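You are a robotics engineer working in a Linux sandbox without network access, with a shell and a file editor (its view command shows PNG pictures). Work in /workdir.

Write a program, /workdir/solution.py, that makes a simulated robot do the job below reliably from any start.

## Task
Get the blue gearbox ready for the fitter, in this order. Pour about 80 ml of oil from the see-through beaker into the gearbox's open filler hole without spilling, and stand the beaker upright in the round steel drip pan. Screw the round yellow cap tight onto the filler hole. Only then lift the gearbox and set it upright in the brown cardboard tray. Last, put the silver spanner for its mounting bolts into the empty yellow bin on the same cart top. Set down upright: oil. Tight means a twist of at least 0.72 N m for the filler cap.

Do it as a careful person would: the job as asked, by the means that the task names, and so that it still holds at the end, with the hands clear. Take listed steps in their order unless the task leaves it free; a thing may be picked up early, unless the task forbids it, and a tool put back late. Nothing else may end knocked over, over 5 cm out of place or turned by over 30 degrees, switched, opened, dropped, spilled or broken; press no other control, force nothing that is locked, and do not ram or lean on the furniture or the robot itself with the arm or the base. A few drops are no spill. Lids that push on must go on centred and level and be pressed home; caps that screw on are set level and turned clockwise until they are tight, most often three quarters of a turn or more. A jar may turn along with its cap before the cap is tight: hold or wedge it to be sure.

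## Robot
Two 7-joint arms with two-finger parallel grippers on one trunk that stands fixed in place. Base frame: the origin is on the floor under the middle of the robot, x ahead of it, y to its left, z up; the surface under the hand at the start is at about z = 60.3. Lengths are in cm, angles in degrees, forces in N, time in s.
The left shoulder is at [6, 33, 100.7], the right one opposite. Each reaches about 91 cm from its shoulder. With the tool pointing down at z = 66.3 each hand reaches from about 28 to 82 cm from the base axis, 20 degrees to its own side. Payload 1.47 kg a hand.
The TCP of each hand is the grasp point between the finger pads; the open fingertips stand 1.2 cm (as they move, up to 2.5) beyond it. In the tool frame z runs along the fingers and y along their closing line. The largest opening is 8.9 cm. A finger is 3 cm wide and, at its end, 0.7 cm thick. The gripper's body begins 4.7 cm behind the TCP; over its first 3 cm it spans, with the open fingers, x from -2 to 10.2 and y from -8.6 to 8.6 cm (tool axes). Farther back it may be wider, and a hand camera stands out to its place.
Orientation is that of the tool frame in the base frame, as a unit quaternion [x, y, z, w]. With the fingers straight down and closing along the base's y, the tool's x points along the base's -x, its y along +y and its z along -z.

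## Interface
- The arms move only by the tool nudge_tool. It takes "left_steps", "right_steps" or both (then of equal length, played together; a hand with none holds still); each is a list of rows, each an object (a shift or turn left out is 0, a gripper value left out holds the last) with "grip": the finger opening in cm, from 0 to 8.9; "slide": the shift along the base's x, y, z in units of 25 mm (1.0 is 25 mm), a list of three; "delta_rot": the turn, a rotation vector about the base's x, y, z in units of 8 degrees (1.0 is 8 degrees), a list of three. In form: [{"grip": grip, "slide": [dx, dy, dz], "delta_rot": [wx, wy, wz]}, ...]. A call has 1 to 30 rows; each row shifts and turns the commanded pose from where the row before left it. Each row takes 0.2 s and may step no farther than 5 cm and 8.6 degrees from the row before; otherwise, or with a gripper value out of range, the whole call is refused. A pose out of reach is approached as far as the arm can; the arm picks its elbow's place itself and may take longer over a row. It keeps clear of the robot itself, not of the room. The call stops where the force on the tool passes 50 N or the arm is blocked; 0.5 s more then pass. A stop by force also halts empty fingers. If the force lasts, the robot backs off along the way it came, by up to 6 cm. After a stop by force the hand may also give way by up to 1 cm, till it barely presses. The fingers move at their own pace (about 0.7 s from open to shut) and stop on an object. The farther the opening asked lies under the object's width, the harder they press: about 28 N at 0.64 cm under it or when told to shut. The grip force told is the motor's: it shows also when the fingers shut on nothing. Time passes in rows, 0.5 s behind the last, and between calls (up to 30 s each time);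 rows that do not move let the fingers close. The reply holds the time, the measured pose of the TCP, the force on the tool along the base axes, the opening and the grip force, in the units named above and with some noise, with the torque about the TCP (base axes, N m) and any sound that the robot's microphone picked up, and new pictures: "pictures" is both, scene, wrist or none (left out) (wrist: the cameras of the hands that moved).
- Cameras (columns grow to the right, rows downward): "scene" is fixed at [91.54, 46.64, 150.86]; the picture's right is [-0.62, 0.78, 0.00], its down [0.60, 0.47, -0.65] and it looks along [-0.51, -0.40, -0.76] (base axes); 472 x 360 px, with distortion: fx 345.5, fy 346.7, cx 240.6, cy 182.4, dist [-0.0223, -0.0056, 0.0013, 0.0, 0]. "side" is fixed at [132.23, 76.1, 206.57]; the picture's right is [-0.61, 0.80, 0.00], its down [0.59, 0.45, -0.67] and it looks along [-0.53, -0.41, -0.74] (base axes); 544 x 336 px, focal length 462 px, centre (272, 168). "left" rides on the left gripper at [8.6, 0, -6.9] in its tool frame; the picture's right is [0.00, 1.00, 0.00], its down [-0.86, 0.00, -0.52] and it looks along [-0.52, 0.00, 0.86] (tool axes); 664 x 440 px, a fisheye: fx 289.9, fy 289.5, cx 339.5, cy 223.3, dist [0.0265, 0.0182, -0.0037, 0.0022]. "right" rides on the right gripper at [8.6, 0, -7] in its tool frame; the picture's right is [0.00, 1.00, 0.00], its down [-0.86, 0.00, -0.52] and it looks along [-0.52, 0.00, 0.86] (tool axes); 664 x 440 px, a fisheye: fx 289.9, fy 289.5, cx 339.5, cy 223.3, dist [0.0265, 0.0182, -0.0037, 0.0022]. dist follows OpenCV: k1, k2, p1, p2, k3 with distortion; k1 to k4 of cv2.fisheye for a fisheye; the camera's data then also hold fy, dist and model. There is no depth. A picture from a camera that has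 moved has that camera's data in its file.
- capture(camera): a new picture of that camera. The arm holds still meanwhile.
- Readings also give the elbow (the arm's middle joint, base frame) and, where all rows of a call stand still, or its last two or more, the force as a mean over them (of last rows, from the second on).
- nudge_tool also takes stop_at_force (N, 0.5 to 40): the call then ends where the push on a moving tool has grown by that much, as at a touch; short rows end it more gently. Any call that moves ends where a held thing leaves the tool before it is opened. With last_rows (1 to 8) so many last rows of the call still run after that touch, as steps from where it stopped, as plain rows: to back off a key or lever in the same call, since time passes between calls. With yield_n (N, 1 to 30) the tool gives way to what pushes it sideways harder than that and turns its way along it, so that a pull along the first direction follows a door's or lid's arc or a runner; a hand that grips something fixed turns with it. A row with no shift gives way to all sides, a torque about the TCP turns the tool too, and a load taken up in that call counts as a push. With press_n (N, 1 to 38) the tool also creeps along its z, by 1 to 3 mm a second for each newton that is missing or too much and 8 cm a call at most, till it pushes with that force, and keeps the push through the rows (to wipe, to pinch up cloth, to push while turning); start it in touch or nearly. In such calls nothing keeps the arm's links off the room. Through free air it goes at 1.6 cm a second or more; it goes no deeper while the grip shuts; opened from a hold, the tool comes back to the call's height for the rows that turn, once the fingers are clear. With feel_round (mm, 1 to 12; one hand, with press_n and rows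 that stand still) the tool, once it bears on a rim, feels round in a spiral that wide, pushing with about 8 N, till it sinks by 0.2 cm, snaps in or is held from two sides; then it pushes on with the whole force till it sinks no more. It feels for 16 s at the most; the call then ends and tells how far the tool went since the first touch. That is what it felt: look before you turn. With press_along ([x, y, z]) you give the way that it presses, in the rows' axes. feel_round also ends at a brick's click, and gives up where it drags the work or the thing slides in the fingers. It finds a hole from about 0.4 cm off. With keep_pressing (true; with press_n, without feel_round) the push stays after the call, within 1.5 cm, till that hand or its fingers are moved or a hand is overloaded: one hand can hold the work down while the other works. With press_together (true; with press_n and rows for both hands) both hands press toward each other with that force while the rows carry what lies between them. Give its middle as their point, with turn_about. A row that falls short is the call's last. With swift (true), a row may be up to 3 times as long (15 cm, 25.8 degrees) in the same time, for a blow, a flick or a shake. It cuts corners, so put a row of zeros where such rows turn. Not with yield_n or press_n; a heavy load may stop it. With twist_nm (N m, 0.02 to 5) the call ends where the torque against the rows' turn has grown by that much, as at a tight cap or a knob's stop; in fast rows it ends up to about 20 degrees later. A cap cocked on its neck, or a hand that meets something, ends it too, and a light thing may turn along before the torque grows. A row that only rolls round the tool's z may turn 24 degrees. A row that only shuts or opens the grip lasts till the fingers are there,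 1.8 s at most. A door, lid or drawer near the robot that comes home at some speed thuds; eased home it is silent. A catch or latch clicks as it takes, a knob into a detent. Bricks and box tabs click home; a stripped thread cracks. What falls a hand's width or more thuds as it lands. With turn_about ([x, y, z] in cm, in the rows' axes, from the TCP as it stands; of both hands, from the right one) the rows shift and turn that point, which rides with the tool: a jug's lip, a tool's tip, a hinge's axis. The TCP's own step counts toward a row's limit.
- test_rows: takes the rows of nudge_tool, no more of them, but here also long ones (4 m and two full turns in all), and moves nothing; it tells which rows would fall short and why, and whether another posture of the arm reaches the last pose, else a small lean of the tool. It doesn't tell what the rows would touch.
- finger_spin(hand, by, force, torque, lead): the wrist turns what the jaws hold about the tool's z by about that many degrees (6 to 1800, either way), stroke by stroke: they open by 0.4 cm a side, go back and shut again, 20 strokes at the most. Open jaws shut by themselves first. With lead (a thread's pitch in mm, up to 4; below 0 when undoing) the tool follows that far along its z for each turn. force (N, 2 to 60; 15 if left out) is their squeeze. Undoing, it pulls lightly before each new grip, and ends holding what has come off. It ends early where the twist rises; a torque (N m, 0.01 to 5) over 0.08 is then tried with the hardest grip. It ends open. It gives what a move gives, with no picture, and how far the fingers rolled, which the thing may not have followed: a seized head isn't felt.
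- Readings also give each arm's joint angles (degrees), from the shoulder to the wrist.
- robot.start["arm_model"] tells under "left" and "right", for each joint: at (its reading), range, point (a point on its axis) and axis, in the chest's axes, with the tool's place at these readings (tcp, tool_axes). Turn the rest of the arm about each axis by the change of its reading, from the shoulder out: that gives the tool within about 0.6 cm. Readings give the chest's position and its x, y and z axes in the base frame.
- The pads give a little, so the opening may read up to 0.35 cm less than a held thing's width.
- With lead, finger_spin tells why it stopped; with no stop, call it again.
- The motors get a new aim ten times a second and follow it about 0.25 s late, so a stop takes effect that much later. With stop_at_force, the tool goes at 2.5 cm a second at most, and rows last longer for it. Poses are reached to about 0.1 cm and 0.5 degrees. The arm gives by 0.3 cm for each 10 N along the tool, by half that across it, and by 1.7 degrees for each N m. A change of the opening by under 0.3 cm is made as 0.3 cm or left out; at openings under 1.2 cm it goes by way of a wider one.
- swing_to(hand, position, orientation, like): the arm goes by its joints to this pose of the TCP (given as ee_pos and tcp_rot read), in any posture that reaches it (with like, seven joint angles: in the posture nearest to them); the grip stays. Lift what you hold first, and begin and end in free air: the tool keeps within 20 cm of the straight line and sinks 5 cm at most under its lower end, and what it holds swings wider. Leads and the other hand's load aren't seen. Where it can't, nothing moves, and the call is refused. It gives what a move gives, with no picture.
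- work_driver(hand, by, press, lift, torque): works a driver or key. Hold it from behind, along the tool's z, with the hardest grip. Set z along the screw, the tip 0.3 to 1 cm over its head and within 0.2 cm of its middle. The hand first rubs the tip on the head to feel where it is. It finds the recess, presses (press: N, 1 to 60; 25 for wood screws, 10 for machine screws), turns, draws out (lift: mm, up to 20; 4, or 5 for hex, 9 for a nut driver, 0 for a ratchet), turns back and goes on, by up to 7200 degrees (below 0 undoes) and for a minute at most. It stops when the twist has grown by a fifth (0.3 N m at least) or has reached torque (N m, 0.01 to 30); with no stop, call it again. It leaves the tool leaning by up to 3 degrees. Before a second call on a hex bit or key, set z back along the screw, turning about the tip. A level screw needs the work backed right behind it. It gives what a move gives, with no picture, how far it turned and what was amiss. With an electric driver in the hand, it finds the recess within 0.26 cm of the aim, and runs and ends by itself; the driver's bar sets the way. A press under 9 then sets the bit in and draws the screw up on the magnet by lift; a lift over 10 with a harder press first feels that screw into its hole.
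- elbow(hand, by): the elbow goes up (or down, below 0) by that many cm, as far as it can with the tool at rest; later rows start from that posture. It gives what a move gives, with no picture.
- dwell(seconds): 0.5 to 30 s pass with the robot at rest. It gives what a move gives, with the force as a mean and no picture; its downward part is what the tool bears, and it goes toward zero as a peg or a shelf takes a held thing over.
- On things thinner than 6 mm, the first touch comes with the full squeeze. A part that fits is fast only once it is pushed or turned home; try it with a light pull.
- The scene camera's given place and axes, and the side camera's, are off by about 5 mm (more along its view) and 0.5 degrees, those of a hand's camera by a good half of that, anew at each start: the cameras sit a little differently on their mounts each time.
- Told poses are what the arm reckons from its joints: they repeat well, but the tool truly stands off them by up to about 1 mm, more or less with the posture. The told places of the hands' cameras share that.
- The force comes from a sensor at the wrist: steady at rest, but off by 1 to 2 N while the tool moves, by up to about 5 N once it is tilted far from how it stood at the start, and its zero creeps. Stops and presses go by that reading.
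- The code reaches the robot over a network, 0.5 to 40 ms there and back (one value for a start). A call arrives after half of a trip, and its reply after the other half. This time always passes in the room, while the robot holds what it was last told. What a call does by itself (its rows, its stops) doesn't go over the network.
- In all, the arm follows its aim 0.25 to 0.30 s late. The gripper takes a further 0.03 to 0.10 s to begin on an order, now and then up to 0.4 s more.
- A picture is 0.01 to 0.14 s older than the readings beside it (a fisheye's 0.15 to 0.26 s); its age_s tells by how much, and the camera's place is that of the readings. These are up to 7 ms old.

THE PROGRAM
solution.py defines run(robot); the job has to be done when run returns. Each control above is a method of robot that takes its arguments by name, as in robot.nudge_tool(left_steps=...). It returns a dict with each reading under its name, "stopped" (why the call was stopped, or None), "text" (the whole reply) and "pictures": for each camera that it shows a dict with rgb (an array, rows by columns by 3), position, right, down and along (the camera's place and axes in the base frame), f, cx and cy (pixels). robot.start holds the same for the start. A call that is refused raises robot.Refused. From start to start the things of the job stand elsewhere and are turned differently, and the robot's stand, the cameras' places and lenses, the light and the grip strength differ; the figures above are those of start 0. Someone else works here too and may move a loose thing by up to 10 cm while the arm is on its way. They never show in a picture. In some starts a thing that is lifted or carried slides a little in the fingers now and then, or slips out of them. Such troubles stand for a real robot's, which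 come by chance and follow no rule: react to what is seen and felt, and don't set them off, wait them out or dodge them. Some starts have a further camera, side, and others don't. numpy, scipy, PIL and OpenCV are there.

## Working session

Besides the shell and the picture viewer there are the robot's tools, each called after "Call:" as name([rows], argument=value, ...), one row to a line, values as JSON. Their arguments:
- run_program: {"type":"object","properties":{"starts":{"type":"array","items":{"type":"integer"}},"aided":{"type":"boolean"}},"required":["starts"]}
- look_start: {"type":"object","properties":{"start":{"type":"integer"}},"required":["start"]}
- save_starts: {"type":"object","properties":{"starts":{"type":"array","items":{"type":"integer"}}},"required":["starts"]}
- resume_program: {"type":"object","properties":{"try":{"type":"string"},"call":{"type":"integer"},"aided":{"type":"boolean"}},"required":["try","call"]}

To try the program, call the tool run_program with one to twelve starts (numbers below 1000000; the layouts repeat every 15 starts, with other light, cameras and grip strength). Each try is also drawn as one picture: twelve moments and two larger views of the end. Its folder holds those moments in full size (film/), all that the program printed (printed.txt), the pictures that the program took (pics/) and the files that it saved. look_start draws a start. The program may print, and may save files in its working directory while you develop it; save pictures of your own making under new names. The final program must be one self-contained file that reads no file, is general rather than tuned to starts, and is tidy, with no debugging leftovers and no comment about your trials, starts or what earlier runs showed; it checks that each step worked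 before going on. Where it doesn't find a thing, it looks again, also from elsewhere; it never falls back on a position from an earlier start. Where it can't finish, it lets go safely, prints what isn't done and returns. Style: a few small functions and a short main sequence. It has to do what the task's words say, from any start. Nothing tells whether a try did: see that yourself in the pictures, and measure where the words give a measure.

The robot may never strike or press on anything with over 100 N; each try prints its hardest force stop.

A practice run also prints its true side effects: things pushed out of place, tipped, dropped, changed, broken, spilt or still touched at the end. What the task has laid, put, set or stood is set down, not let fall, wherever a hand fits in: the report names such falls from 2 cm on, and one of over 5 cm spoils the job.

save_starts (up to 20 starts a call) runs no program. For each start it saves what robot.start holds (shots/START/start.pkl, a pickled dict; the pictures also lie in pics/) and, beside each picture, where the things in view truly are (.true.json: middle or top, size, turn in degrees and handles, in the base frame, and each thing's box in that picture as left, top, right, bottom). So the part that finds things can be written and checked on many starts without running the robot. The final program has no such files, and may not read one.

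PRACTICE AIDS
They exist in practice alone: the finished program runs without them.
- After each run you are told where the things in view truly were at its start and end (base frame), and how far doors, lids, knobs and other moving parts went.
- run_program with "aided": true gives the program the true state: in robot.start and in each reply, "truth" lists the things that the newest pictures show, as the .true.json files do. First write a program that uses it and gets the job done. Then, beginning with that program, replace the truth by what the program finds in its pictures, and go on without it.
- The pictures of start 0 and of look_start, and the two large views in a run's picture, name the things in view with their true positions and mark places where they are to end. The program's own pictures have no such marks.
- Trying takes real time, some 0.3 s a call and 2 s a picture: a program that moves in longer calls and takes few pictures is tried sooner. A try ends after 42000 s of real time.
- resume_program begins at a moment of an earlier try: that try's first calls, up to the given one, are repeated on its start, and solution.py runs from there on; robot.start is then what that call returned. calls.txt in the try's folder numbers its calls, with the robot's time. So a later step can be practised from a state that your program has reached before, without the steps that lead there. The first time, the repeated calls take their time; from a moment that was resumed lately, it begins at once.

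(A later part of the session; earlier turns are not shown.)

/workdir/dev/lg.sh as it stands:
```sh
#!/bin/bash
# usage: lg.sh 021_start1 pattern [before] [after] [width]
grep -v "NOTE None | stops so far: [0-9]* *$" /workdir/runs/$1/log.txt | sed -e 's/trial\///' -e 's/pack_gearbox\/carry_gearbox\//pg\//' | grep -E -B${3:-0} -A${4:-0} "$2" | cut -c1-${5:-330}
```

View /workdir/runs/034_start30/film.png

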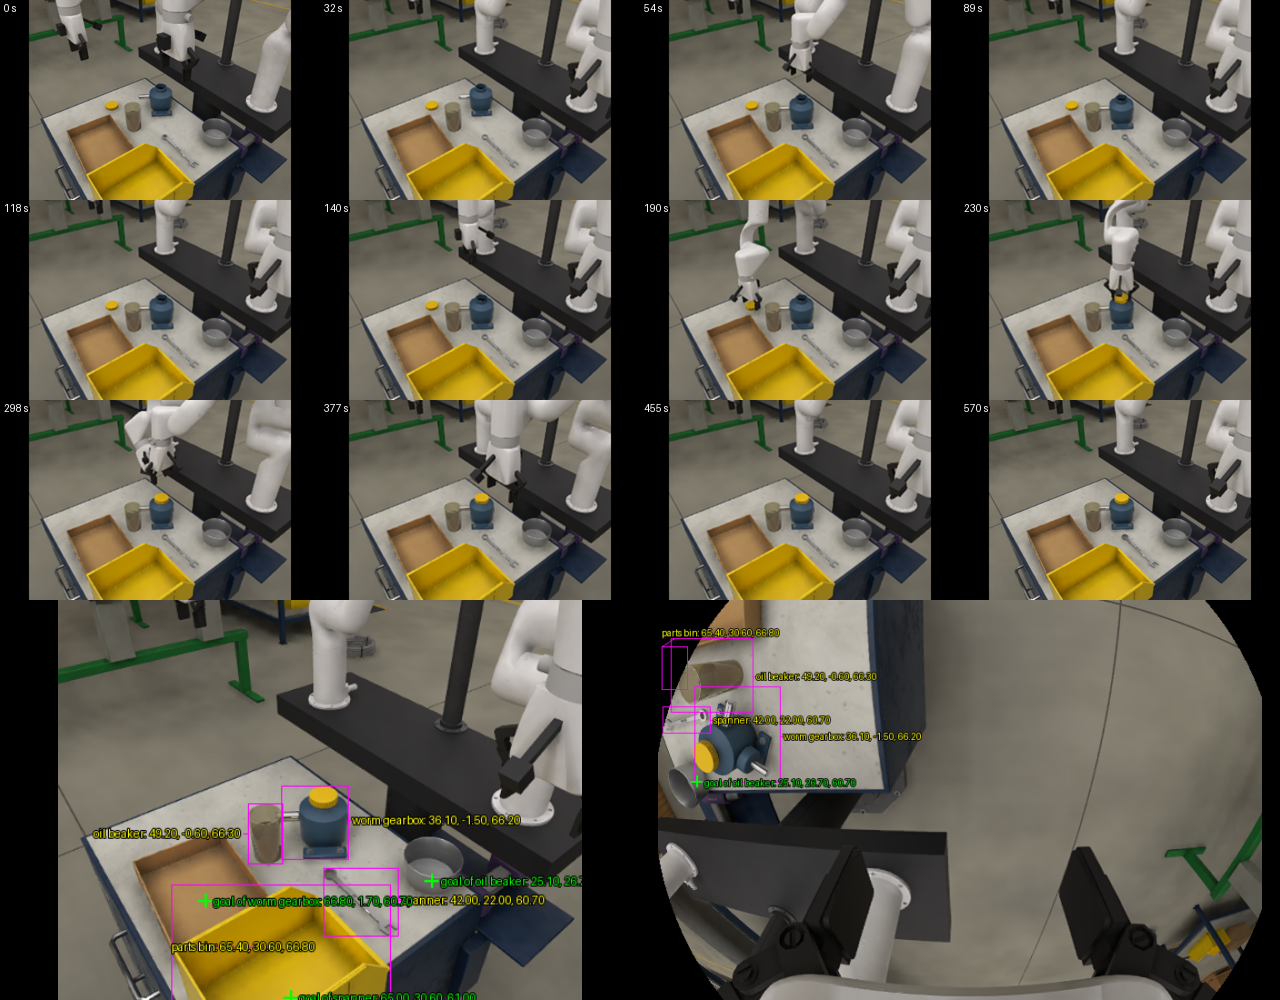

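```bash
cd /workdir; for s in 42 34 33; do echo == $s; dev/lg.sh 034_start$s ">>> LOSE" 1 22 400 | sed -e 's/ q\[[^]]*\]//g' -e 's/ T\[[^]]*\]//g' | grep -v "_look dwell"| cut -c1-250; done
```

```text
== 42
#272 t452 r11 pg/haul/move  | L11 [72.0 -12.9 79.4 -49.7 54.8 -0.1] F[0.7 3.9 -16.0] w6.36 g27.1 | R11 [71.8 -24.3 73.7 -88.8 -31.1 23.9] F[-1.2 -1.9 -8.0] w1.78 g28.1
>>> LOSE cap 5 of 7 tray gap -4.9
#273 t453 r5 pg/haul/grip  | L1 [72.1 -13.0 79.8 -49.7 54.8 -0.1] F[-0.1 3.2 -2.4] w8.88 g0.1
   TRUTH gearbox [ 57.46 -17.15 -89.  ] -> [ 72.57 -13.01 -92.  ] z 72.3
>>>   then {'name': 'worm gearbox', 'centre': [75.2, -15.2, 72.3], 'size': [21.0, 16.6, 11.8], 'yaw': -92.0, 'tilt': 6, 'foot_top_z': [65.2, 79.4]} [ 82. -13. -90.]
#278 t457 r6 pg/rescue/move  | L6 [79.2 -10.8 79.8 -49.2 54.9 -0.0] F[-0.5 3.3 -2.2] w8.88 g0.0 | R6 [78.7 -21.9 73.3 -88.0 -31.5 23.4] F[-3.4 -1.8 -8.8] w1.78 g28.2
#279 t462 r14 pg/rescue/land/land/touch_down  | R23 [79.0 -22.4 69.9 -88.8 -31.4 24.3] F[-0.8 -4.8 -9.0] w1.81 g27.7
#280 t466 r8 pg/rescue/land/land/touch_down  | R23 [79.4 -22.4 69.8 -88.0 -31.1 24.9] F[-0.9 -0.6 -4.7] w1.81 g27.5
   NOTE stopped in row 13 (right hand): the force on the tool changed by as much as was asked; the commanded pose now lies on the row's line, as far along as the tool got | stopped in row 13 (right hand): the force on the tool changed by as much as w
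#282 t467 r2 pg/rescue/land/land  | L1 [79.1 -10.8 79.8 -49.2 54.8 -0.1] F[-0.5 3.2 -2.5] w8.88 g0.0 | R1 [79.3 -22.5 69.6 -88.4 -31.7 24.8] F[-1.3 0.6 -1.8] w1.81 g27.7
   TRUTH gearbox [ 72.57 -13.01 -92.  ] -> [ 79.63 -11.3  -88.  ] z 66.8
>>>   landed [ 79.13 -10.79 -88.09   3.14] [82.4, -13.3, 66.8] 39 [ 81.9 -12.8 -90. ]
#288 t473 r9 pack_gearbox/carry_gearbox  | L1 [79.1 -10.8 79.8 -49.2 54.8 -0.1] F[-0.3 3.0 -2.5] w8.88 g0.1 | R1 [79.2 -22.5 69.5 -88.4 -31.2 24.9] F[0.5 -0.4 -0.2] w3.77 g0.1
#289 t475 r8 pack_gearbox/carry_gearbox  | L7 [77.2 -8.6 81.8 -49.2 54.9 -0.0] F[-0.3 3.1 -2.5] w8.88 g0.1 | R7 [78.0 -24.4 72.2 -88.4 -31.2 24.9] F[0.5 -0.2 -0.2] w3.77 g0.0
#290 t478 r12 pack_gearbox/carry_gearbox  | L13 [77.2 -8.6 100.8 -49.2 54.9 -0.0] F[-0.5 3.5 -2.6] w8.88 g0.1 | R13 [78.0 -24.4 91.2 -88.4 -31.2 24.9] F[0.4 -0.6 -0.1] w3.77 g0.0
>>> Could not set the gearbox in the tray: lost
#291 t479 r4 get_clear/let_go/grip  | R1 [78.1 -24.4 91.1 -88.3 -31.3 24.4] F[0.3 -0.3 -0.1] w6.29 g0.1
#292 t482 r11 get_clear/park/swing swing_to | L0 [38.0 49.9 100.0 0.1 0.1 -0.0] F[0.3 0.2 0.4] w8.88 g0.0
#293 t485 r10 get_clear/park/swing swing_to | R0 [37.9 -50.0 100.0 -0.0 -0.1 0.1] F[0.4 0.0 0.3] w6.29 g0.0
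#294 t487 r9 survey/swing swing_to | L0 [47.0 27.1 95.0 0.1 0.1 -0.0] F[0.0 0.2 0.4] w8.88 g0.1
#295 t488 r4 survey/grip  | R1 [38.0 -50.0 100.0 -0.1 -0.2 0.1] F[0.6 0.2 -0.1] w8.88 g0.1
#296 t491 r10 survey/swing swing_to | R0 [47.0 -19.1 95.1 -0.2 -0.0 0.0] F[-0.1 -0.1 0.2] w8.88 g0.0
== 34
#220 t385 r14 pg/haul/move  | L17 [69.0 1.3 73.2 64.5 -31.4 -35.4] F[2.6 -1.1 -9.7] w1.78 g28.0 | R17 [64.6 -9.4 79.2 25.0 39.5 -0.0] F[-3.1 -0.2 -12.6] w6.37 g27.0
>>> LOSE cap 11 of 14 tray gap -4.9
#221 t386 r3 pg/haul/grip  | R1 [64.8 -9.1 79.7 24.4 39.9 -0.4] F[-0.1 0.7 -0.7] w8.89 g0.0
   TRUTH gearbox [ 27.5   -6.37 -17.  ] -> [64.71 -9.52 66.  ] z 72.0
>>>   then {'name': 'worm gearbox', 'centre': [63.1, -6.5, 72.0], 'size': [21.0, 16.6, 11.8], 'yaw': 67.0, 'tilt': 6, 'foot_top_z': [64.7, 79.3]} [ 73.1  -8.  -90. ]
#226 t392 r13 pg/rescue/move  | L17 [56.7 -2.8 73.6 24.2 -32.5 -35.8] F[1.4 -4.0 -7.5] w1.71 g27.7 | R17 [46.3 -7.8 80.1 -17.4 40.3 -0.1] F[0.2 0.7 -0.8] w8.89 g0.0
#227 t396 r12 pg/rescue/move  | L17 [38.7 -9.6 73.5 -19.5 -31.7 -35.2] F[0.4 -3.5 -8.3] w1.75 g27.5 | R17 [27.5 -6.5 80.2 -59.7 40.1 -0.2] F[0.2 0.9 -0.9] w8.89 g0.1
#228 t399 r9 pg/rescue/land/land/touch_down  | L24 [38.8 -9.6 72.1 -19.3 -31.6 -36.0] F[1.9 -3.4 -6.5] w1.75 g28.3
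   NOTE stopped in row 12 (left hand): the force on the tool changed by as much as was asked; the commanded pose now lies on the row's line, as far along as the tool got | stopped in row 12 (left hand): the force on the tool changed by as much as was
#230 t401 r3 pg/rescue/land/land  | L2 [39.0 -9.7 71.9 -18.8 -32.2 -36.3] F[4.1 -2.6 -3.9] w1.75 g28.1 | R2 [27.5 -6.5 80.2 -59.7 40.1 -0.2] F[0.1 0.9 -0.7] w8.89 g0.0
#232 t403 r2 pg/rescue/land/land  | L1 [39.1 -9.7 71.8 -18.6 -32.4 -36.4] F[4.5 -3.4 -3.6] w1.75 g28.4 | R1 [27.5 -6.5 80.2 -59.7 40.1 -0.2] F[0.0 1.0 -0.8] w8.89 g0.0
#234 t404 r2 pg/rescue/land/land  | L1 [39.2 -9.7 71.6 -18.3 -32.6 -36.5] F[5.5 -3.7 -2.6] w1.78 g27.8 | R1 [27.5 -6.5 80.2 -59.7 40.1 -0.2] F[0.3 0.9 -0.8] w8.89 g0.0
#236 t406 r3 pg/rescue/land/land  | L1 [39.2 -9.8 71.5 -18.1 -32.6 -36.8] F[4.4 -4.7 -2.9] w1.78 g27.7 | R1 [27.5 -6.5 80.2 -59.7 40.1 -0.2] F[0.2 0.9 -0.9] w8.89 g0.1
#238 t408 r3 pg/rescue/land/land  | L1 [39.2 -9.8 71.4 -18.1 -32.6 -36.9] F[4.9 -4.9 -2.4] w1.75 g28.1 | R1 [27.5 -6.5 80.2 -59.7 40.1 -0.2] F[0.1 1.0 -0.9] w8.89 g0.0
#240 t410 r3 pg/rescue/land/land  | L1 [39.2 -9.8 71.3 -17.9 -32.8 -37.0] F[5.3 -4.4 -1.3] w1.78 g27.7 | R1 [27.5 -6.5 80.1 -59.7 40.1 -0.2] F[0.1 0.8 -0.9] w8.89 g0.1
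#242 t412 r3 pg/rescue/land/land  | L1 [39.2 -9.8 71.2 -17.9 -32.8 -37.0] F[5.4 -4.7 -1.3] w1.78 g27.7 | R1 [27.5 -6.4 80.1 -59.7 40.1 -0.2] F[0.1 0.8 -0.9] w8.89 g0.1
#244 t414 r3 pg/rescue/land/land  | L1 [39.2 -9.8 71.1 -17.9 -32.8 -36.9] F[4.8 -4.6 -1.6] w1.78 g27.6 | R1 [27.5 -6.4 80.1 -59.7 40.1 -0.2] F[0.1 0.6 -0.8] w8.89 g0.1
   TRUTH gearbox [64.76 -9.49 67.  ] -> [28.17 -9.51 -5.  ] z 68.7
>>>   landed [ 27.53  -6.45 -17.77   4.76] [30.5, -6.9, 68.7] 15 [ 73.2  -8.  -90. ]
#250 t418 r10 pack_gearbox/carry_gearbox  | L1 [39.2 -9.8 71.1 -18.0 -32.8 -37.1] F[-2.2 -2.2 0.8] w3.74 g0.2 | R1 [27.5 -6.4 80.1 -59.7 40.1 -0.2] F[0.0 0.9 -0.7] w8.89 g0.1
#251 t420 r9 pack_gearbox/carry_gearbox  | L7 [41.0 -8.5 73.1 -19.4 -32.1 -36.0] F[-2.1 -2.4 0.8] w3.74 g0.0 | R7 [26.3 -4.5 82.9 -59.6 40.0 -0.1] F[-0.3 0.9 -1.0] w8.89 g0.0
#252 t423 r15 pack_gearbox/carry_gearbox  | L13 [41.0 -8.6 92.0 -19.4 -32.1 -36.0] F[-2.3 -2.3 0.4] w3.74 g0.1 | R13 [26.3 -4.4 102.0 -59.6 40.0 -0.1] F[-0.1 1.1 -0.8] w8.89 g0.0
== 33
#210 t357 r9 pg/haul/move  | L10 [51.3 10.2 73.7 -90.4 33.7 -35.8] F[0.7 2.5 -11.1] w2.37 g28.0 | R10 [50.9 1.1 79.5 69.7 20.4 0.5] F[0.7 -2.4 -11.4] w6.31 g27.7
>>> LOSE cap 5 of 8 tray gap -4.9
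#211 t359 r8 pg/haul/grip  | R1 [50.9 1.0 79.7 69.6 20.5 0.4] F[0.2 0.0 -0.3] w8.88 g0.1
   TRUTH gearbox [36.15  2.74 -1.  ] -> [50.14  1.32 -8.  ] z 72.6
>>>   then {'name': 'worm gearbox', 'centre': [52.5, 3.7, 72.6], 'size': [21.0, 16.6, 11.8], 'yaw': -8.0, 'tilt': 12, 'foot_top_z': [64.6, 80.6]} [ 64.6   2.6 180. ]
#216 t364 r7 pg/rescue/move  | L10 [36.9 12.0 73.6 -88.6 33.2 -35.1] F[3.3 1.5 -11.3] w2.39 g28.2 | R10 [36.4 3.1 79.4 69.9 20.2 -0.1] F[0.0 -0.3 -0.3] w8.88 g0.0
#217 t366 r6 pg/rescue/land/land/touch_down  | L25 [36.9 12.1 73.6 -88.7 33.3 -35.2] F[-0.1 -1.0 -9.6] w2.39 g28.1
   NOTE stopped in row 8 (left hand): the force on the tool changed by as much as was asked; the commanded pose now lies on the row's line, as far along as the tool got | stopped in row 8 (left hand): the force on the tool changed by as much as was a
#219 t368 r3 pg/rescue/land/land  | L2 [37.0 12.3 73.5 -89.6 34.2 -35.4] F[-2.6 3.4 -0.8] w2.39 g28.1 | R2 [36.4 3.1 79.4 70.0 20.2 -0.1] F[0.1 -0.2 -0.4] w8.88 g0.1
   TRUTH gearbox [50.04  1.32 -8.  ] -> [ 33.59   4.62 -32.  ] z 71.4
   TRUTH tray [ 64.6   2.6 180. ] -> [ 53.   -2.3 148. ] z 60.7
>>>   landed [36.39  3.08 -1.44  6.93] [36.8, 5.8, 71.4] 35 [ 53.   -2.3 148. ]
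#225 t373 r8 pack_gearbox/carry_gearbox  | L1 [37.0 12.2 73.5 -89.2 33.9 -35.6] F[1.8 1.1 -2.6] w3.79 g0.6 | R1 [36.4 3.1 79.4 70.0 20.2 -0.1] F[0.0 -0.1 -0.4] w8.88 g0.1
#226 t375 r12 pack_gearbox/carry_gearbox  | L7 [38.7 14.2 75.6 -89.2 33.9 -35.5] F[0.8 0.2 -0.6] w3.77 g0.1 | R7 [35.9 1.9 82.8 70.0 20.2 -0.1] F[0.1 -0.1 -0.5] w8.88 g0.0
#227 t378 r13 pack_gearbox/carry_gearbox  | L13 [38.6 14.2 94.6 -89.3 34.0 -35.5] F[0.7 0.2 -0.6] w3.77 g0.1 | R13 [36.0 1.9 101.9 70.0 20.4 -0.1] F[0.0 0.0 -0.4] w8.88 g0.1
>>> Could not set the gearbox in the tray: lost
#228 t379 r4 get_clear/let_go/grip  | L1 [38.6 14.2 94.6 -89.4 34.0 -35.5] F[0.8 0.2 -0.6] w6.24 g0.0
#229 t382 r12 get_clear/park/swing swing_to | R0 [38.1 -49.9 100.1 -0.1 -0.1 -0.1] F[-0.1 -0.1 -0.1] w8.88 g0.1
#230 t384 r9 get_clear/park/swing swing_to | L0 [38.0 50.0 100.0 0.1 0.1 -0.3] F[0.2 -0.1 -0.3] w6.24 g0.1
#231 t384 r4 survey/grip  | L1 [38.0 50.0 100.0 0.1 0.1 -0.3] F[0.1 0.1 -0.2] w8.83 g0.0
#232 t387 r9 survey/swing swing_to | L0 [47.0 27.2 95.0 0.1 -0.0 -0.1] F[0.2 0.2 -0.1] w8.83 g0.1
#233 t388 r9 survey/swing swing_to | R0 [47.0 -18.9 95.0 -0.1 -0.1 -0.1] F[0.1 -0.1 -0.3] w8.88 g0.1
```

```bash
cd /workdir && ls && wc -l src/*.py && cat src/g_cap.py
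```

```text
build.py
dev
log.txt
mont.py
pics
runs
shots
solution.py
src
start0
v
  119 src/a_head.py
  220 src/b_vision.py
   55 src/c_room.py
  236 src/d_robot.py
   96 src/e_look.py
  159 src/f_oil.py
  113 src/g_cap.py
  213 src/h_carry.py
  117 src/i_spanner.py
   39 src/j_main.py
 1367 total


# ---------------------------------------------------------------- the cap

TIGHT = 0.9                          # N m
CAP_GRIP = 0.7                       # the grasp point above the cap's top
CAP_TRAVEL = 0.4                     # from lying on the neck to tight
STROKE = 280                         # the most that the hand turns clockwise with one grip


def plan_from_above(cell, name, z, stroke=0):
    """The best pose of the right hand, pointing down, over a thing's middle, with room for a clockwise stroke."""
    grasps = aim(np.array([0, 0, z]), np.arange(0, 360, 10)[:, None] - np.linspace(0, stroke, 25))
    poses = beside(grasps, cell.places[name])
    cost = tight(cell.room(carried(hand_shape(OPEN), poses), skip=[name])) + cell.right.strain(poses)
    return {cell.right: grasps[cheapest(cost.max(1), f"reach the {name}")][0]}


def find_held_cap(arm):
    """The middle of the held cap's top, in the tool frame."""
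    def model(offset):
        return ring(CAP_RADIUS, 0, count=60) + [carried(offset[None], arm.pose)[0], np.zeros(3)], None

    offset, shares = fit_outline([arm.look()], model, [0, 0, CAP_GRIP], 0.5, (16, 10, 6, 3, 2))
    require(arm.holds("cap") and shares[0] > 0.6, "the cap does not sit right in the hand")
    return offset


def set_cap_on(cell):
    """Set the cap level on the filler neck; gives the pose from which to turn it."""
    arm = cell.right
    approach(cell, "cap", lambda c: plan_from_above(c, "cap", TABLE + 1.5 + CAP_GRIP))
    arm.take_up("cap")
    grasp = approach(cell, "gearbox", lambda c: plan_from_above(c, "gearbox", CAP_TOP + CAP_GRIP, STROKE), (10, 6, 3.4))
    start = beside(grasp[arm], cell.places["gearbox"])
    seat = aim(at(start, CAP_TOP + CAP_TRAVEL), start[3], offset=find_held_cap(arm))
    arm.go(raised(seat, 1.5), 0.2)
    require(arm.touch_down(2.2), "the cap does not meet the neck")
    if arm.pose[2] - seat[2] > 0.35:
        cell.call("nudge_tool", right_steps=[{}] * 5, press_n=8, feel_round=4)
    require(arm.holds("cap") and abs(arm.pose[2] - seat[2]) < 0.35, "the cap does not sit on the neck")
    arm.grip(8)
    arm.taken_from = None
    cell.looks["gearbox"] = CAPPED_GEARBOX
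    del cell.looks["cap"], cell.places["cap"]
    return start


def fit_cap(cell):
    """Set the cap on the filler neck and run it down the thread until it begins to bite."""
    arm = cell.right
    arm.grip(OPEN)
    if "cap" in cell.places:
        start = set_cap_on(cell)
    else:
        approach(cell, "gearbox", lambda c: plan_from_above(c, "gearbox", CAP_TOP + CAP_GRIP, STROKE))
        start = arm.pose
    for _ in range(4):
        arm.go(start, 1.1)
        arm.grip(0)
        require(arm.holds("cap"), "the hand has missed the cap")
        stroke = np.linspace(start, start - [0, 0, CAP_TRAVEL, STROKE, 0, 0])
        bites = cell.play({arm: stroke}, 1, twist_nm=0.2)
        arm.grip(8)
        if bites:
            arm.rise()
            return relocate(cell, "gearbox", [arm.look()])
    raise Failed("the cap does not catch the thread")


def plan_tightening(cell):
    """Poses in the gearbox's axes: of one hand on a shaft, then of the other on the cap."""
    shaft, tilt, roll = grid([0, 90], [30, 45, 55, 65], [-30, -15, 0, 15, 30])
    holds = aim(ahead(shaft, np.where(shaft, 9.4, 11.3), TABLE + 5.6), shaft + 180, tilt, roll, (0, 0, 1.2))
    turns = aim(np.array([0, 0, CAP_TOP + CAP_GRIP]), np.arange(0, 360, 10)[:, None] - [0, 20, 40])
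    place = cell.places["gearbox"]
    hold_poses, turn_poses = beside(holds, place), beside(turns, place)
    hold_points, turn_points = carried(hand_shape(5), hold_poses), carried(hand_shape(8), turn_poses)
    room = np.minimum(cell.room(hold_points, skip=["gearbox"]), 3 * clearance(hold_points, HOUSING + FEET_AND_BOSS, place))
    apart = np.array([[cdist(a, b.reshape(-1, 3)).min() for b in turn_points] for a in hold_points])
    cost = np.array([(tight(room) + holder.strain(hold_poses) + abs(roll) / 100
                      + 8 * tight(15 + holder.side * (wrist(hold_poses)[:, 1] - place[1])))[:, None]
                     + 2 * tight(apart - 2) + turner.strain(turn_poses).max(1)
                     for holder, turner in (cell.arms, cell.arms[::-1])])
    holder, hold, turning = cheapest(cost, "hold the gearbox")
    plan = {cell.arms[holder]: holds[hold], cell.arms[1 - holder]: turns[turning, 0]}
    for arm, width in zip(plan, (5, 8)):
        arm.grip(width)
    return plan


def tighten_cap(cell):
    """Hold the gearbox by a shaft and turn the cap until it is tight."""
    holder, turner = approach(cell, "gearbox", plan_tightening)
    holder.grip(0)
    require(holder.holds("shaft"), "the hand has missed the shaft")
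    start, twist = turner.pose, 0
    for _ in range(10):
        zero = turner.read("torque")[2]
        turner.grip(0)
        require(turner.holds("cap"), "the hand has missed the cap")
        while twist < TIGHT and start[3] - turner.pose[3] < 40:
            step = 1 if twist > 0.3 else 2.5
            cell.call("nudge_tool", **{f"{turner.name}_steps": [{"delta_rot": [0, 0, -step / 8]}, {}, {}]})
            twist = turner.read("torque")[2] - zero
        turner.grip(8)
        if twist >= TIGHT:
            break
        turner.go(start)
    holder.grip(5)
    for arm in (turner, holder):
        arm.rise()
    require(twist >= TIGHT, "the cap does not get tight")
```

```bash
cd /workdir && cat src/a_head.py src/b_vision.py src/c_room.py
```

```text
"""Fill, cap and pack a gearbox, then put its spanner away.

Lengths are in cm, angles in degrees, forces in N. A thing's place is (x, y, yaw); a hand's pose is
(x, y, z, yaw, tilt, roll). Things are found by their outlines in the hand cameras' pictures.
"""
from collections import namedtuple

import cv2
import numpy as np
from scipy.ndimage import gaussian_filter, map_coordinates
from scipy.optimize import brentq, least_squares
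from scipy.spatial.distance import cdist
from scipy.spatial.transform import Rotation

TABLE = 60.3
FLOOR = 0.4                  # of the pan, the tray and the bin, above the table
NECK_TOP, CAP_TOP = TABLE + 11.76, TABLE + 12.2
HOLE_RADIUS, BODY_RADIUS, CAP_RADIUS = 2.33, 5.57, 3.15
BEAKER_HEIGHT, RIM_RADIUS = 12.0, 3.565
WIDTHS = {"beaker": (6.4, 7.4), "cap": (5.85, 6.85), "shaft": (0.8, 2.8), "spanner": (0.25, 1.9)}    # in a grip
OPEN = 8.9
CRUISE = TABLE + 26          # hands travel at this height
FLAT = 35                    # a hand that tilts by more may come into line with the forearm
SHOULDER_TORQUE = 48.5       # N m
GENTLE = 0.5                 # the pace with a load


class Failed(Exception):
    """A step did not work."""


class Cramped(Failed):
    """There is no room for a step as it was planned."""


def require(condition, complaint, failure=Failed):
    if not condition:
        raise failure(complaint)


# ---------------------------------------------------------------- geometry

def stack(*columns):
    return np.stack(np.broadcast_arrays(*columns), -1).astype(float)


def grid(*axes):
    """All combinations of the axes' values, as one flat array per axis."""
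    return [a.ravel() for a in np.meshgrid(*axes, indexing="ij")]


def wrap(angle):
    return (angle + 180) % 360 - 180


def ramp(value, low, high):
    return np.clip((value - low) / (high - low), 0, 1)


def frame(yaw, tilt=0.0, roll=0.0):
    """Tool axes: camera side facing `yaw`, fingers leaning that way by `tilt`, then rolled about that way."""
    angles = stack(yaw, roll, np.negative(tilt))
    matrices = Rotation.from_euler("ZXY", angles.reshape(-1, 3), degrees=True).as_matrix() * [1, -1, -1]
    return matrices.reshape(angles.shape + (3,))


def axes(pose):
    return frame(pose[..., 3], pose[..., 4], pose[..., 5])


def turn(yaw):
    return frame(yaw) * [1, -1, -1]


def ahead(yaw, distance, z=0.0):
    return stack(distance * np.cos(np.radians(yaw)), distance * np.sin(np.radians(yaw)), z)


def at(place, z):
    return stack(place[..., 0], place[..., 1], z)


def aim(point, yaw, tilt=0.0, roll=0.0, offset=(0, 0, 0)):
    """The hand pose that brings the tool-frame point `offset` to `point`."""
    position = point - (frame(yaw, tilt, roll) @ np.array(offset, float)[..., None])[..., 0]
    return stack(*np.moveaxis(position, -1, 0), yaw, tilt, roll)


def shifted(pose, by):
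    return pose + stack(*np.moveaxis(np.array(by, float), -1, 0), 0, 0, 0)


def raised(pose, height):
    return shifted(pose, stack(0, 0, height))


def cruising(pose):
    return raised(pose, np.maximum(CRUISE - pose[..., 2], 0))


def beside(pose, place, lift=0.0):
    """A hand pose given in a thing's own axes, in the base frame."""
    position = (turn(place[..., 2]) @ pose[..., :3, None])[..., 0] + at(place, lift)
    return aim(position, pose[..., 3] + place[..., 2], pose[..., 4], pose[..., 5])


def backed_off(pose, distance):
    return shifted(pose, -distance * axes(pose)[..., 2])


def wrist(pose):
    return backed_off(pose, 24.7)[..., :3]


def carried(shape, pose):
    """Tool-frame points in the base frame."""
    return pose[..., None, :3] + shape @ np.swapaxes(axes(pose), -1, -2)


# ---------------------------------------------------------------- what things look like

def ring(radius, z, x=0.0, y=0.0, count=24):
    """A level circle as (point, tangent) pairs; array arguments give several circles."""
    angles = np.linspace(0, 360, count, endpoint=False)
    points = stack(x, y, z)[..., None, :] + ahead(angles, np.asarray(radius)[..., None])
    return np.stack(np.broadcast_arrays(points, ahead(angles + 90, 1)), -2)


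def lines(z, *corners, step=1.0):
    """A level polyline and its mirror image across the x axis, as (point, tangent) pairs."""
    pairs = []
    for a, b in zip(corners, corners[1:]):
        a, b = np.append(a, z), np.append(b, z)
        count = max(1, round(np.linalg.norm(b - a) / step))
        pairs += [(a + (b - a) * (i + 0.5) / count, (b - a) / np.linalg.norm(b - a)) for i in range(count)]
    return np.concatenate([pairs, np.array(pairs) * [1, -1, 1]])


def oblong(z, x, y, step):
    return lines(z, (-x, 0), (-x, y), (x, y), (x, 0), step=step)


SHOULDER = ring(BODY_RADIUS, TABLE + 8.38, count=36)
HOLE = ring(HOLE_RADIUS, NECK_TOP, count=36)
FITTINGS = [lines(TABLE + 1, (5.4, 5), (8.4, 5), (8.4, 2.8)), lines(TABLE + 1, (-5.4, 5), (-8.4, 5), (-8.4, 0)),
            lines(TABLE + 5.5, (8.6, 0.65), (12.6, 0.65), (12.6, 0), step=0.7),
            lines(TABLE + 5.7, (6.5, 1), (11, 1), (11, 0), step=0.7) @ turn(90).T]
PAINT = [("blue", 1, ring(4.4, TABLE + 9.2, count=8)), ("blue", 0.5, ring(0.8, TABLE + 7, x=7, count=4))]
SPANNER_END = 10.4           # from its middle


def spanner_looks(lean):
    """The spanner, lying flat or with its open end (lean > 0) or its ring propped up."""
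    def propped(outline):
        return outline @ (frame(0, lean) * [1, -1, -1]).T + [[0, 0, spanner_middle(lean)], [0, 0, 0]]

    outlines = [ring(1.45, 0.6, x=-8.93, count=16), ring(0.8, 0.6, x=-8.93, count=10),
                lines(0.6, (-7.2, 0.56), (6.3, 0.56), step=1.1),
                lines(0.6, (6.6, 0.56), (8, 1.5), (10.35, 1.45), step=0.6),
                lines(0.6, (10.35, 0.74), (8.78, 0.74), (8.78, 0), step=0.6)]
    shank, around = propped(lines(0.6, (-7, 0), (8, 0), step=2)), propped(lines(0.6, (-6, 1.6), (6, 1.6), step=3))
    return Looks(1.8, 360, [propped(outline) for outline in outlines],
                 [("glint", 1.4, shank), ("grey", 0.6, shank), ("grey", 0.6, around), ("yellow", 0.6, around)])


def spanner_middle(lean):
    return TABLE + SPANNER_END * np.sin(np.radians(abs(lean)))


# the score from which on a find is sure, the turn after which it looks alike, outlines, [(colour, weight, where)]
Looks = namedtuple("Looks", "sure period outlines patches")
LOOKS = {
    "gearbox": Looks(1.35, 360, [SHOULDER, HOLE, *FITTINGS], PAINT),
    "cap": Looks(1.8, 0, [ring(CAP_RADIUS, TABLE + 1.5, count=48), ring(CAP_RADIUS, TABLE)],
                 [("yellow", 1, ring(2, TABLE + 0.8, count=8)), ("yellow", -1, ring(4.6, TABLE + 0.8, count=8))]),
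    "beaker": Looks(1.1, 0, [ring(RIM_RADIUS, TABLE + BEAKER_HEIGHT, count=60), ring(3.17, TABLE)],
                    [("tan", 0.5, ring(1.5, TABLE + 3, count=6)), ("tan", 0.3, ring(1.5, TABLE + 9, count=6)),
                     ("brown", -0.5, ring(5.5, TABLE + 3, count=6))]),
    "pan": Looks(1.05, 0, [ring(6.15, TABLE + 6, count=48), ring(5.45, TABLE + 0.3)],
                 [("grey", 0.3, ring(3, TABLE + 2))]),
    "tray": Looks(1.6, 180, [oblong(TABLE + 4.8, 12.75, 9.8, 1.3)],
                  [("brown", 1, oblong(TABLE + 4.8, 11, 8, 5)), ("brown", -0.5, oblong(TABLE + 4.8, 15, 12, 6))]),
    "bin": Looks(1.65, 360, [lines(TABLE + 13, (-8.3, 9.6), (13.3, 9.6), (13.3, 0), step=1.3),
                             lines(TABLE + 7.4, (-13.4, 9.5), (-13.4, 0), step=1.3)],
                 [("yellow", 1, oblong(TABLE + 11, 11, 8, 5))]),
    "spanner": spanner_looks(0),
}
SPANNER_ON_EDGE = Looks(1.7, 180, [lines(TABLE + 2.2, (-7, 0.3), (7, 0.3), step=1.4),
                                   lines(TABLE + 3, (7.6, 0.4), (10.4, 0.4), (10.4, 0), step=0.5),
                                   lines(TABLE + 3, (-7.6, 0.4), (-10.4, 0.4), (-10.4, 0), step=0.5)],
                        [("glint", 2.2, lines(TABLE + 2.2, (-9, 0), (9, 0), step=1.5))])
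CAPPED_GEARBOX = LOOKS["gearbox"]._replace(outlines=[SHOULDER, ring(CAP_RADIUS, CAP_TOP, count=36), *FITTINGS])


# ---------------------------------------------------------------- seeing

class View:
    """A hand camera's picture, white-balanced on the gripper's body at its lower edge."""

    def __init__(self, picture, mount):
        self.camera, self.mount = picture, mount
        rgb = cv2.GaussianBlur(picture["rgb"].astype(np.float32), (0, 0), 0.8) + 4
        column = int(picture["cx"])
        white = np.median(rgb[-15:-2, column - 60:column + 60], (0, 1))
        r, g, b = np.moveaxis(np.log(rgb / white), -1, 0)
        self.image = np.dstack([(r + g + b) / 3, (r + g) / 2 - b, r - g])    # light, yellowness, redness

    def pixels(self, points, mount=None):
        """Where points show; `mount` is the camera's shift and turn from its nominal place."""
        c, mount = self.camera, self.mount if mount is None else mount
        local = (points - c["position"]) @ np.array([c["right"], c["down"], c["along"]]).T - mount[:3]
        local = local @ Rotation.from_rotvec(mount[3:], degrees=True).as_matrix()
        across = np.hypot(local[..., 0], local[..., 1]) + 1e-9
        angle = np.arctan2(across, local[..., 2])
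        scale = angle * np.polyval([*c["dist"][::-1], 1], angle ** 2) / across
        return local[..., :2] * scale[..., None] * [c["f"], c["fy"]] + [c["cx"] - 0.5, c["cy"] - 0.5]

    def trace(self, outline, mount=None):
        """An outline's pixels and its normals there (outward for a ring)."""
        pixels = self.pixels(outline[..., 0, :], mount)
        normals = (self.pixels(outline[..., 0, :] + 0.05 * outline[..., 1, :], mount) - pixels) @ [[0, 1], [-1, 0]]
        return pixels, normals / (np.linalg.norm(normals, axis=-1, keepdims=True) + 1e-9)

    def sample(self, pixels):
        return np.stack([map_coordinates(self.image[..., i], [pixels[..., 1], pixels[..., 0]], order=1, cval=np.nan)
                         for i in range(3)], -1)

    def contrast(self, outline):
        """How the picture changes across each point of an outline."""
        pixels, normals = self.trace(outline)
        return np.nan_to_num(self.sample(pixels + normals) - self.sample(pixels - normals))


def colours(image):
    """How well each pixel fits each colour, from 0 to 1."""
    light, yellowness, redness = np.moveaxis(image, -1, 0)
    yellow = ramp(yellowness - 2 * redness, 0.35, 0.65)
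    grey = ramp(abs(yellowness) + abs(redness), 0.45, 0.25) * ramp(light, -1.2, -0.7)
    thin_and_bright = cv2.morphologyEx(np.nan_to_num(light), cv2.MORPH_TOPHAT, np.ones((7, 7)))
    return {"yellow": yellow,
            "brown": ramp(redness, 0.08, 0.16) * (1 - yellow),
            "tan": ramp(yellowness, 0.0, 0.15) * (1 - yellow),
            "blue": ramp(-yellowness - redness, 0.3, 0.55) * ramp(light, -2.0, -1.5),
            "grey": grey,
            "glint": grey * ramp(thin_and_bright, 0.04, 0.15)}


def level_maps(views, xs, ys, z):
    """Colours and edge directions (as doubled angles) in the plane at height z, over all views."""
    plane = stack(xs[:, None], ys, z)
    maps, total = {}, 0
    for view in views:
        smooth = cv2.GaussianBlur(view.image, (0, 0), 20 / max(view.camera["position"][2] - z, 10))
        image = cv2.remap(smooth, view.pixels(plane).astype(np.float32), None, cv2.INTER_LINEAR,
                          borderValue=(np.nan,) * 3)
        along_x, along_y = np.gradient(image, axis=(0, 1))
        slope = np.nan_to_num(along_x + 1j * along_y)
        layers = dict(colours(image), edge=(slope ** 2).sum(-1) / ((abs(slope) ** 2).sum(-1) + 0.025 ** 2))
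        trust = (image[..., 0] > -3) * (30 / np.linalg.norm(plane - view.camera["position"], axis=-1)) ** 4
        total = total + trust
        for key, layer in layers.items():
            maps[key] = maps.get(key, 0) + np.nan_to_num(layer) * trust
    return {key: gaussian_filter(layer / (total + 0.02), 1.0)[::2, ::2].astype(layers[key].dtype)
            for key, layer in maps.items()}


def search(views, looks, low, high, lift):
    """The few places between the corners `low` and `high` at which a thing's looks fit best, with their scores."""
    cell, border = 0.4, 50
    xs, ys = (np.arange(a - border * cell, b + border * cell, cell / 2) for a, b in zip(low, high))
    outline = np.concatenate(looks.outlines)
    terms = [("edge", point, -complex(way[0], -way[1]) ** 2 / len(outline)) for point, way in outline]
    terms += [(colour, point, weight / len(where) / 2)
              for colour, weight, where in looks.patches for point in where[:, 0]]
    maps = {level: level_maps(views, xs, ys, level * cell + lift)
            for level in {round(point[2] / cell) for _, point, _ in terms}}

    def score_map(yaw):
        spin, total = complex(*ahead(yaw, 1)[:2]), 0
        for key, (x, y, z), weight in terms:
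            offset = complex(x, y) * spin / cell
            i, j = round(offset.real), round(offset.imag)
            layer = maps[round(z / cell)][key][border + i:i - border, border + j:j - border]
            total = total + (layer * (weight / spin ** 2 if key == "edge" else weight)).real
        return total

    yaws = np.arange(0, max(looks.period, 1), 4)
    scores = np.array([score_map(yaw) for yaw in yaws])
    for _ in range(4):
        k, i, j = np.unravel_index(scores.argmax(), scores.shape)
        yield np.array([low[0] + i * cell, low[1] + j * cell, yaws[k]]), scores[k, i, j]
        scores[:, max(i - 25, 0):i + 26, max(j - 25, 0):j + 26] = -1


def nearest_edges(view, outline, mount, reach):
    """For each point of an outline the edge nearby in the picture: its pixel, its normal and its strength."""
    pixels, normals = view.trace(outline, mount)
    steps = np.arange(-reach - 1, reach + 1.01, 0.2)
    profile = view.sample(pixels[:, None] + steps[:, None] * normals[:, None])
    contrast = np.nan_to_num(np.linalg.norm(profile[:, 8:] - profile[:, :-8], axis=-1))
    steps, peaks = steps[5:-5], contrast[:, 1:-1]
    peaks = peaks * (peaks >= np.maximum(contrast[:, 2:], contrast[:, :-2]))
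    pick = (np.sqrt(peaks) * np.exp(-(steps / reach) ** 2)).argmax(1)
    return pixels + steps[pick, None] * normals, normals, ramp(peaks[np.arange(len(pick)), pick], 0.02, 0.08)


def fit_outline(views, model, guess, spread, reaches=(10, 6, 3, 2)):
    """Fit model(values) -> (outline, camera mount or None) to the edges in the views.

    Gives the values and, for each view, the share of the outline that lies on an edge.
    """
    def misses(values):
        outline, mount = model(values)
        return np.array([((view.pixels(outline[:, 0], mount) - pixels) * normals).sum(1)
                         for view, (pixels, normals, _) in zip(views, found)])

    values = guess = np.array(guess, float)
    for reach in reaches:
        found = [nearest_edges(view, *model(values), reach) for view in views]
        strength = np.array([edges[2] for edges in found])
        values = least_squares(lambda v: np.r_[(misses(v) * strength).ravel(), (v - guess) / spread],
                               values, loss="cauchy", f_scale=reach / 3, max_nfev=15).x
    return values, ((abs(misses(values)) < 1.5) * strength).mean(1)


def refine(views, looks, place, lift=0.0):
    """A thing's exact place near a guess, and the share of its outline that shows there in the best view."""
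    outline = np.concatenate(looks.outlines)
    place, shares = fit_outline(views, lambda p: (outline @ turn(p[2]).T + [at(p, lift), np.zeros(3)], None),
                                place, [2, 2, 10])
    return place, shares.max()


def find(views, looks, low, high, lift=0.0):
    """A thing's place between the corners `low` and `high`, and how sure that is."""
    fits = [(*refine(views, looks, place, lift), score) for place, score in search(views, looks, low, high, lift)]
    return max(((place, share + score) for place, share, score in fits), key=lambda fit: fit[1])




# ---------------------------------------------------------------- room to move

# upright solids: (x, y, half length, half width, rounding, height)
HOUSING = [(0, 0, 0, 0, BODY_RADIUS, 8.4), (0, 0, 0, 0, 4.4, 9.4), (0, 0, 0, 0, CAP_RADIUS, 12.3)]
FEET_AND_BOSS = [(0, 0, 8.4, 5, 0, 1.7), (7, 0, 1.3, 2.8, 0, 8.3)]
SHAFTS = [(10, 0, 2.6, 0.65, 0, 6.2), (0, 8, 1, 3, 0, 6.7)]
SOLIDS = {"gearbox": HOUSING + FEET_AND_BOSS + SHAFTS, "cap": [(0, 0, 0, 0, CAP_RADIUS, 1.6)],
          "beaker": [(0, 0, 0, 0, RIM_RADIUS, BEAKER_HEIGHT)], "pan": [(0, 0, 0, 0, 6.2, 6)],
          "tray": [(0, 0, 13, 10, 0, 4.9)], "bin": [(0, 0, 13.6, 10, 0, 13)],
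          "spanner": [(0, 0, SPANNER_END, 1.5, 0, 0.8)]}
ROBOT_BEAM = [(0, 0, 16, 50, 0, 14)]
HOLLOW = "tray", "bin"
WALL = 0.7


def fingertip(width):
    """How far the fingers reach beyond the grasp point at this opening."""
    return 2.46 - 0.105 * (width / 2 - 0.95) ** 2


def hand_shape(width):
    """Tool-frame points on the outside of a hand with this opening."""
    finger = [(0, fingertip(width)), (0.7, fingertip(width)), (1.5, 0.3), (0, -1), (1.5, -1.5), (2.5, -3),
              (3.5, -5), (4.3, -6.5), (4.3, -8)]
    half = [(x, width / 2 + y, z) for x in (-1.5, 0, 1.5) for y, z in finger]
    half += [(x, y, z) for x in (-2, 2.5) for y in (2, 5.4) for z in (-4.7, -8, -12, -16)]
    half += [(x, 1.4, z) for x in (6, 10.5) for z in (-6.3, -9.5)] + [(-5.8, 2.5, z) for z in (-8, -12)]
    half += [(x, y, z) for x, y in ((5, 0), (0, 5), (-5, 0)) for z in (-20, -26)]
    return np.concatenate([half, np.array(half) * [1, -1, 1]])


def clearance(points, solids, place=np.zeros(3), within=False):
    """The least distance of each set of points from a thing's solids or, `within` it, from its wall."""
    x, y, z = np.moveaxis((points - at(place, TABLE)) @ turn(place[2]), -1, 0)

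    def beyond(a, b):
        return np.hypot(np.maximum(a, 0), np.maximum(b, 0)) + np.minimum(np.maximum(a, b), 0)

    gaps = []
    for centre_x, centre_y, half_x, half_y, rounding, height in solids:
        level = beyond(abs(x - centre_x) - half_x, abs(y - centre_y) - half_y) - rounding
        gaps.append(beyond(-level - WALL if within else level, z - height).min(-1))
    return np.min(gaps, 0)


def tight(margin):
    """The cost of a margin: it grows beyond any use as the margin vanishes."""
    return 1 / np.maximum(margin, 1e-3)


def cheapest(cost, what):
    require(cost.min() < 20, f"there is no room to {what}")
    return np.unravel_index(cost.argmin(), cost.shape)
```

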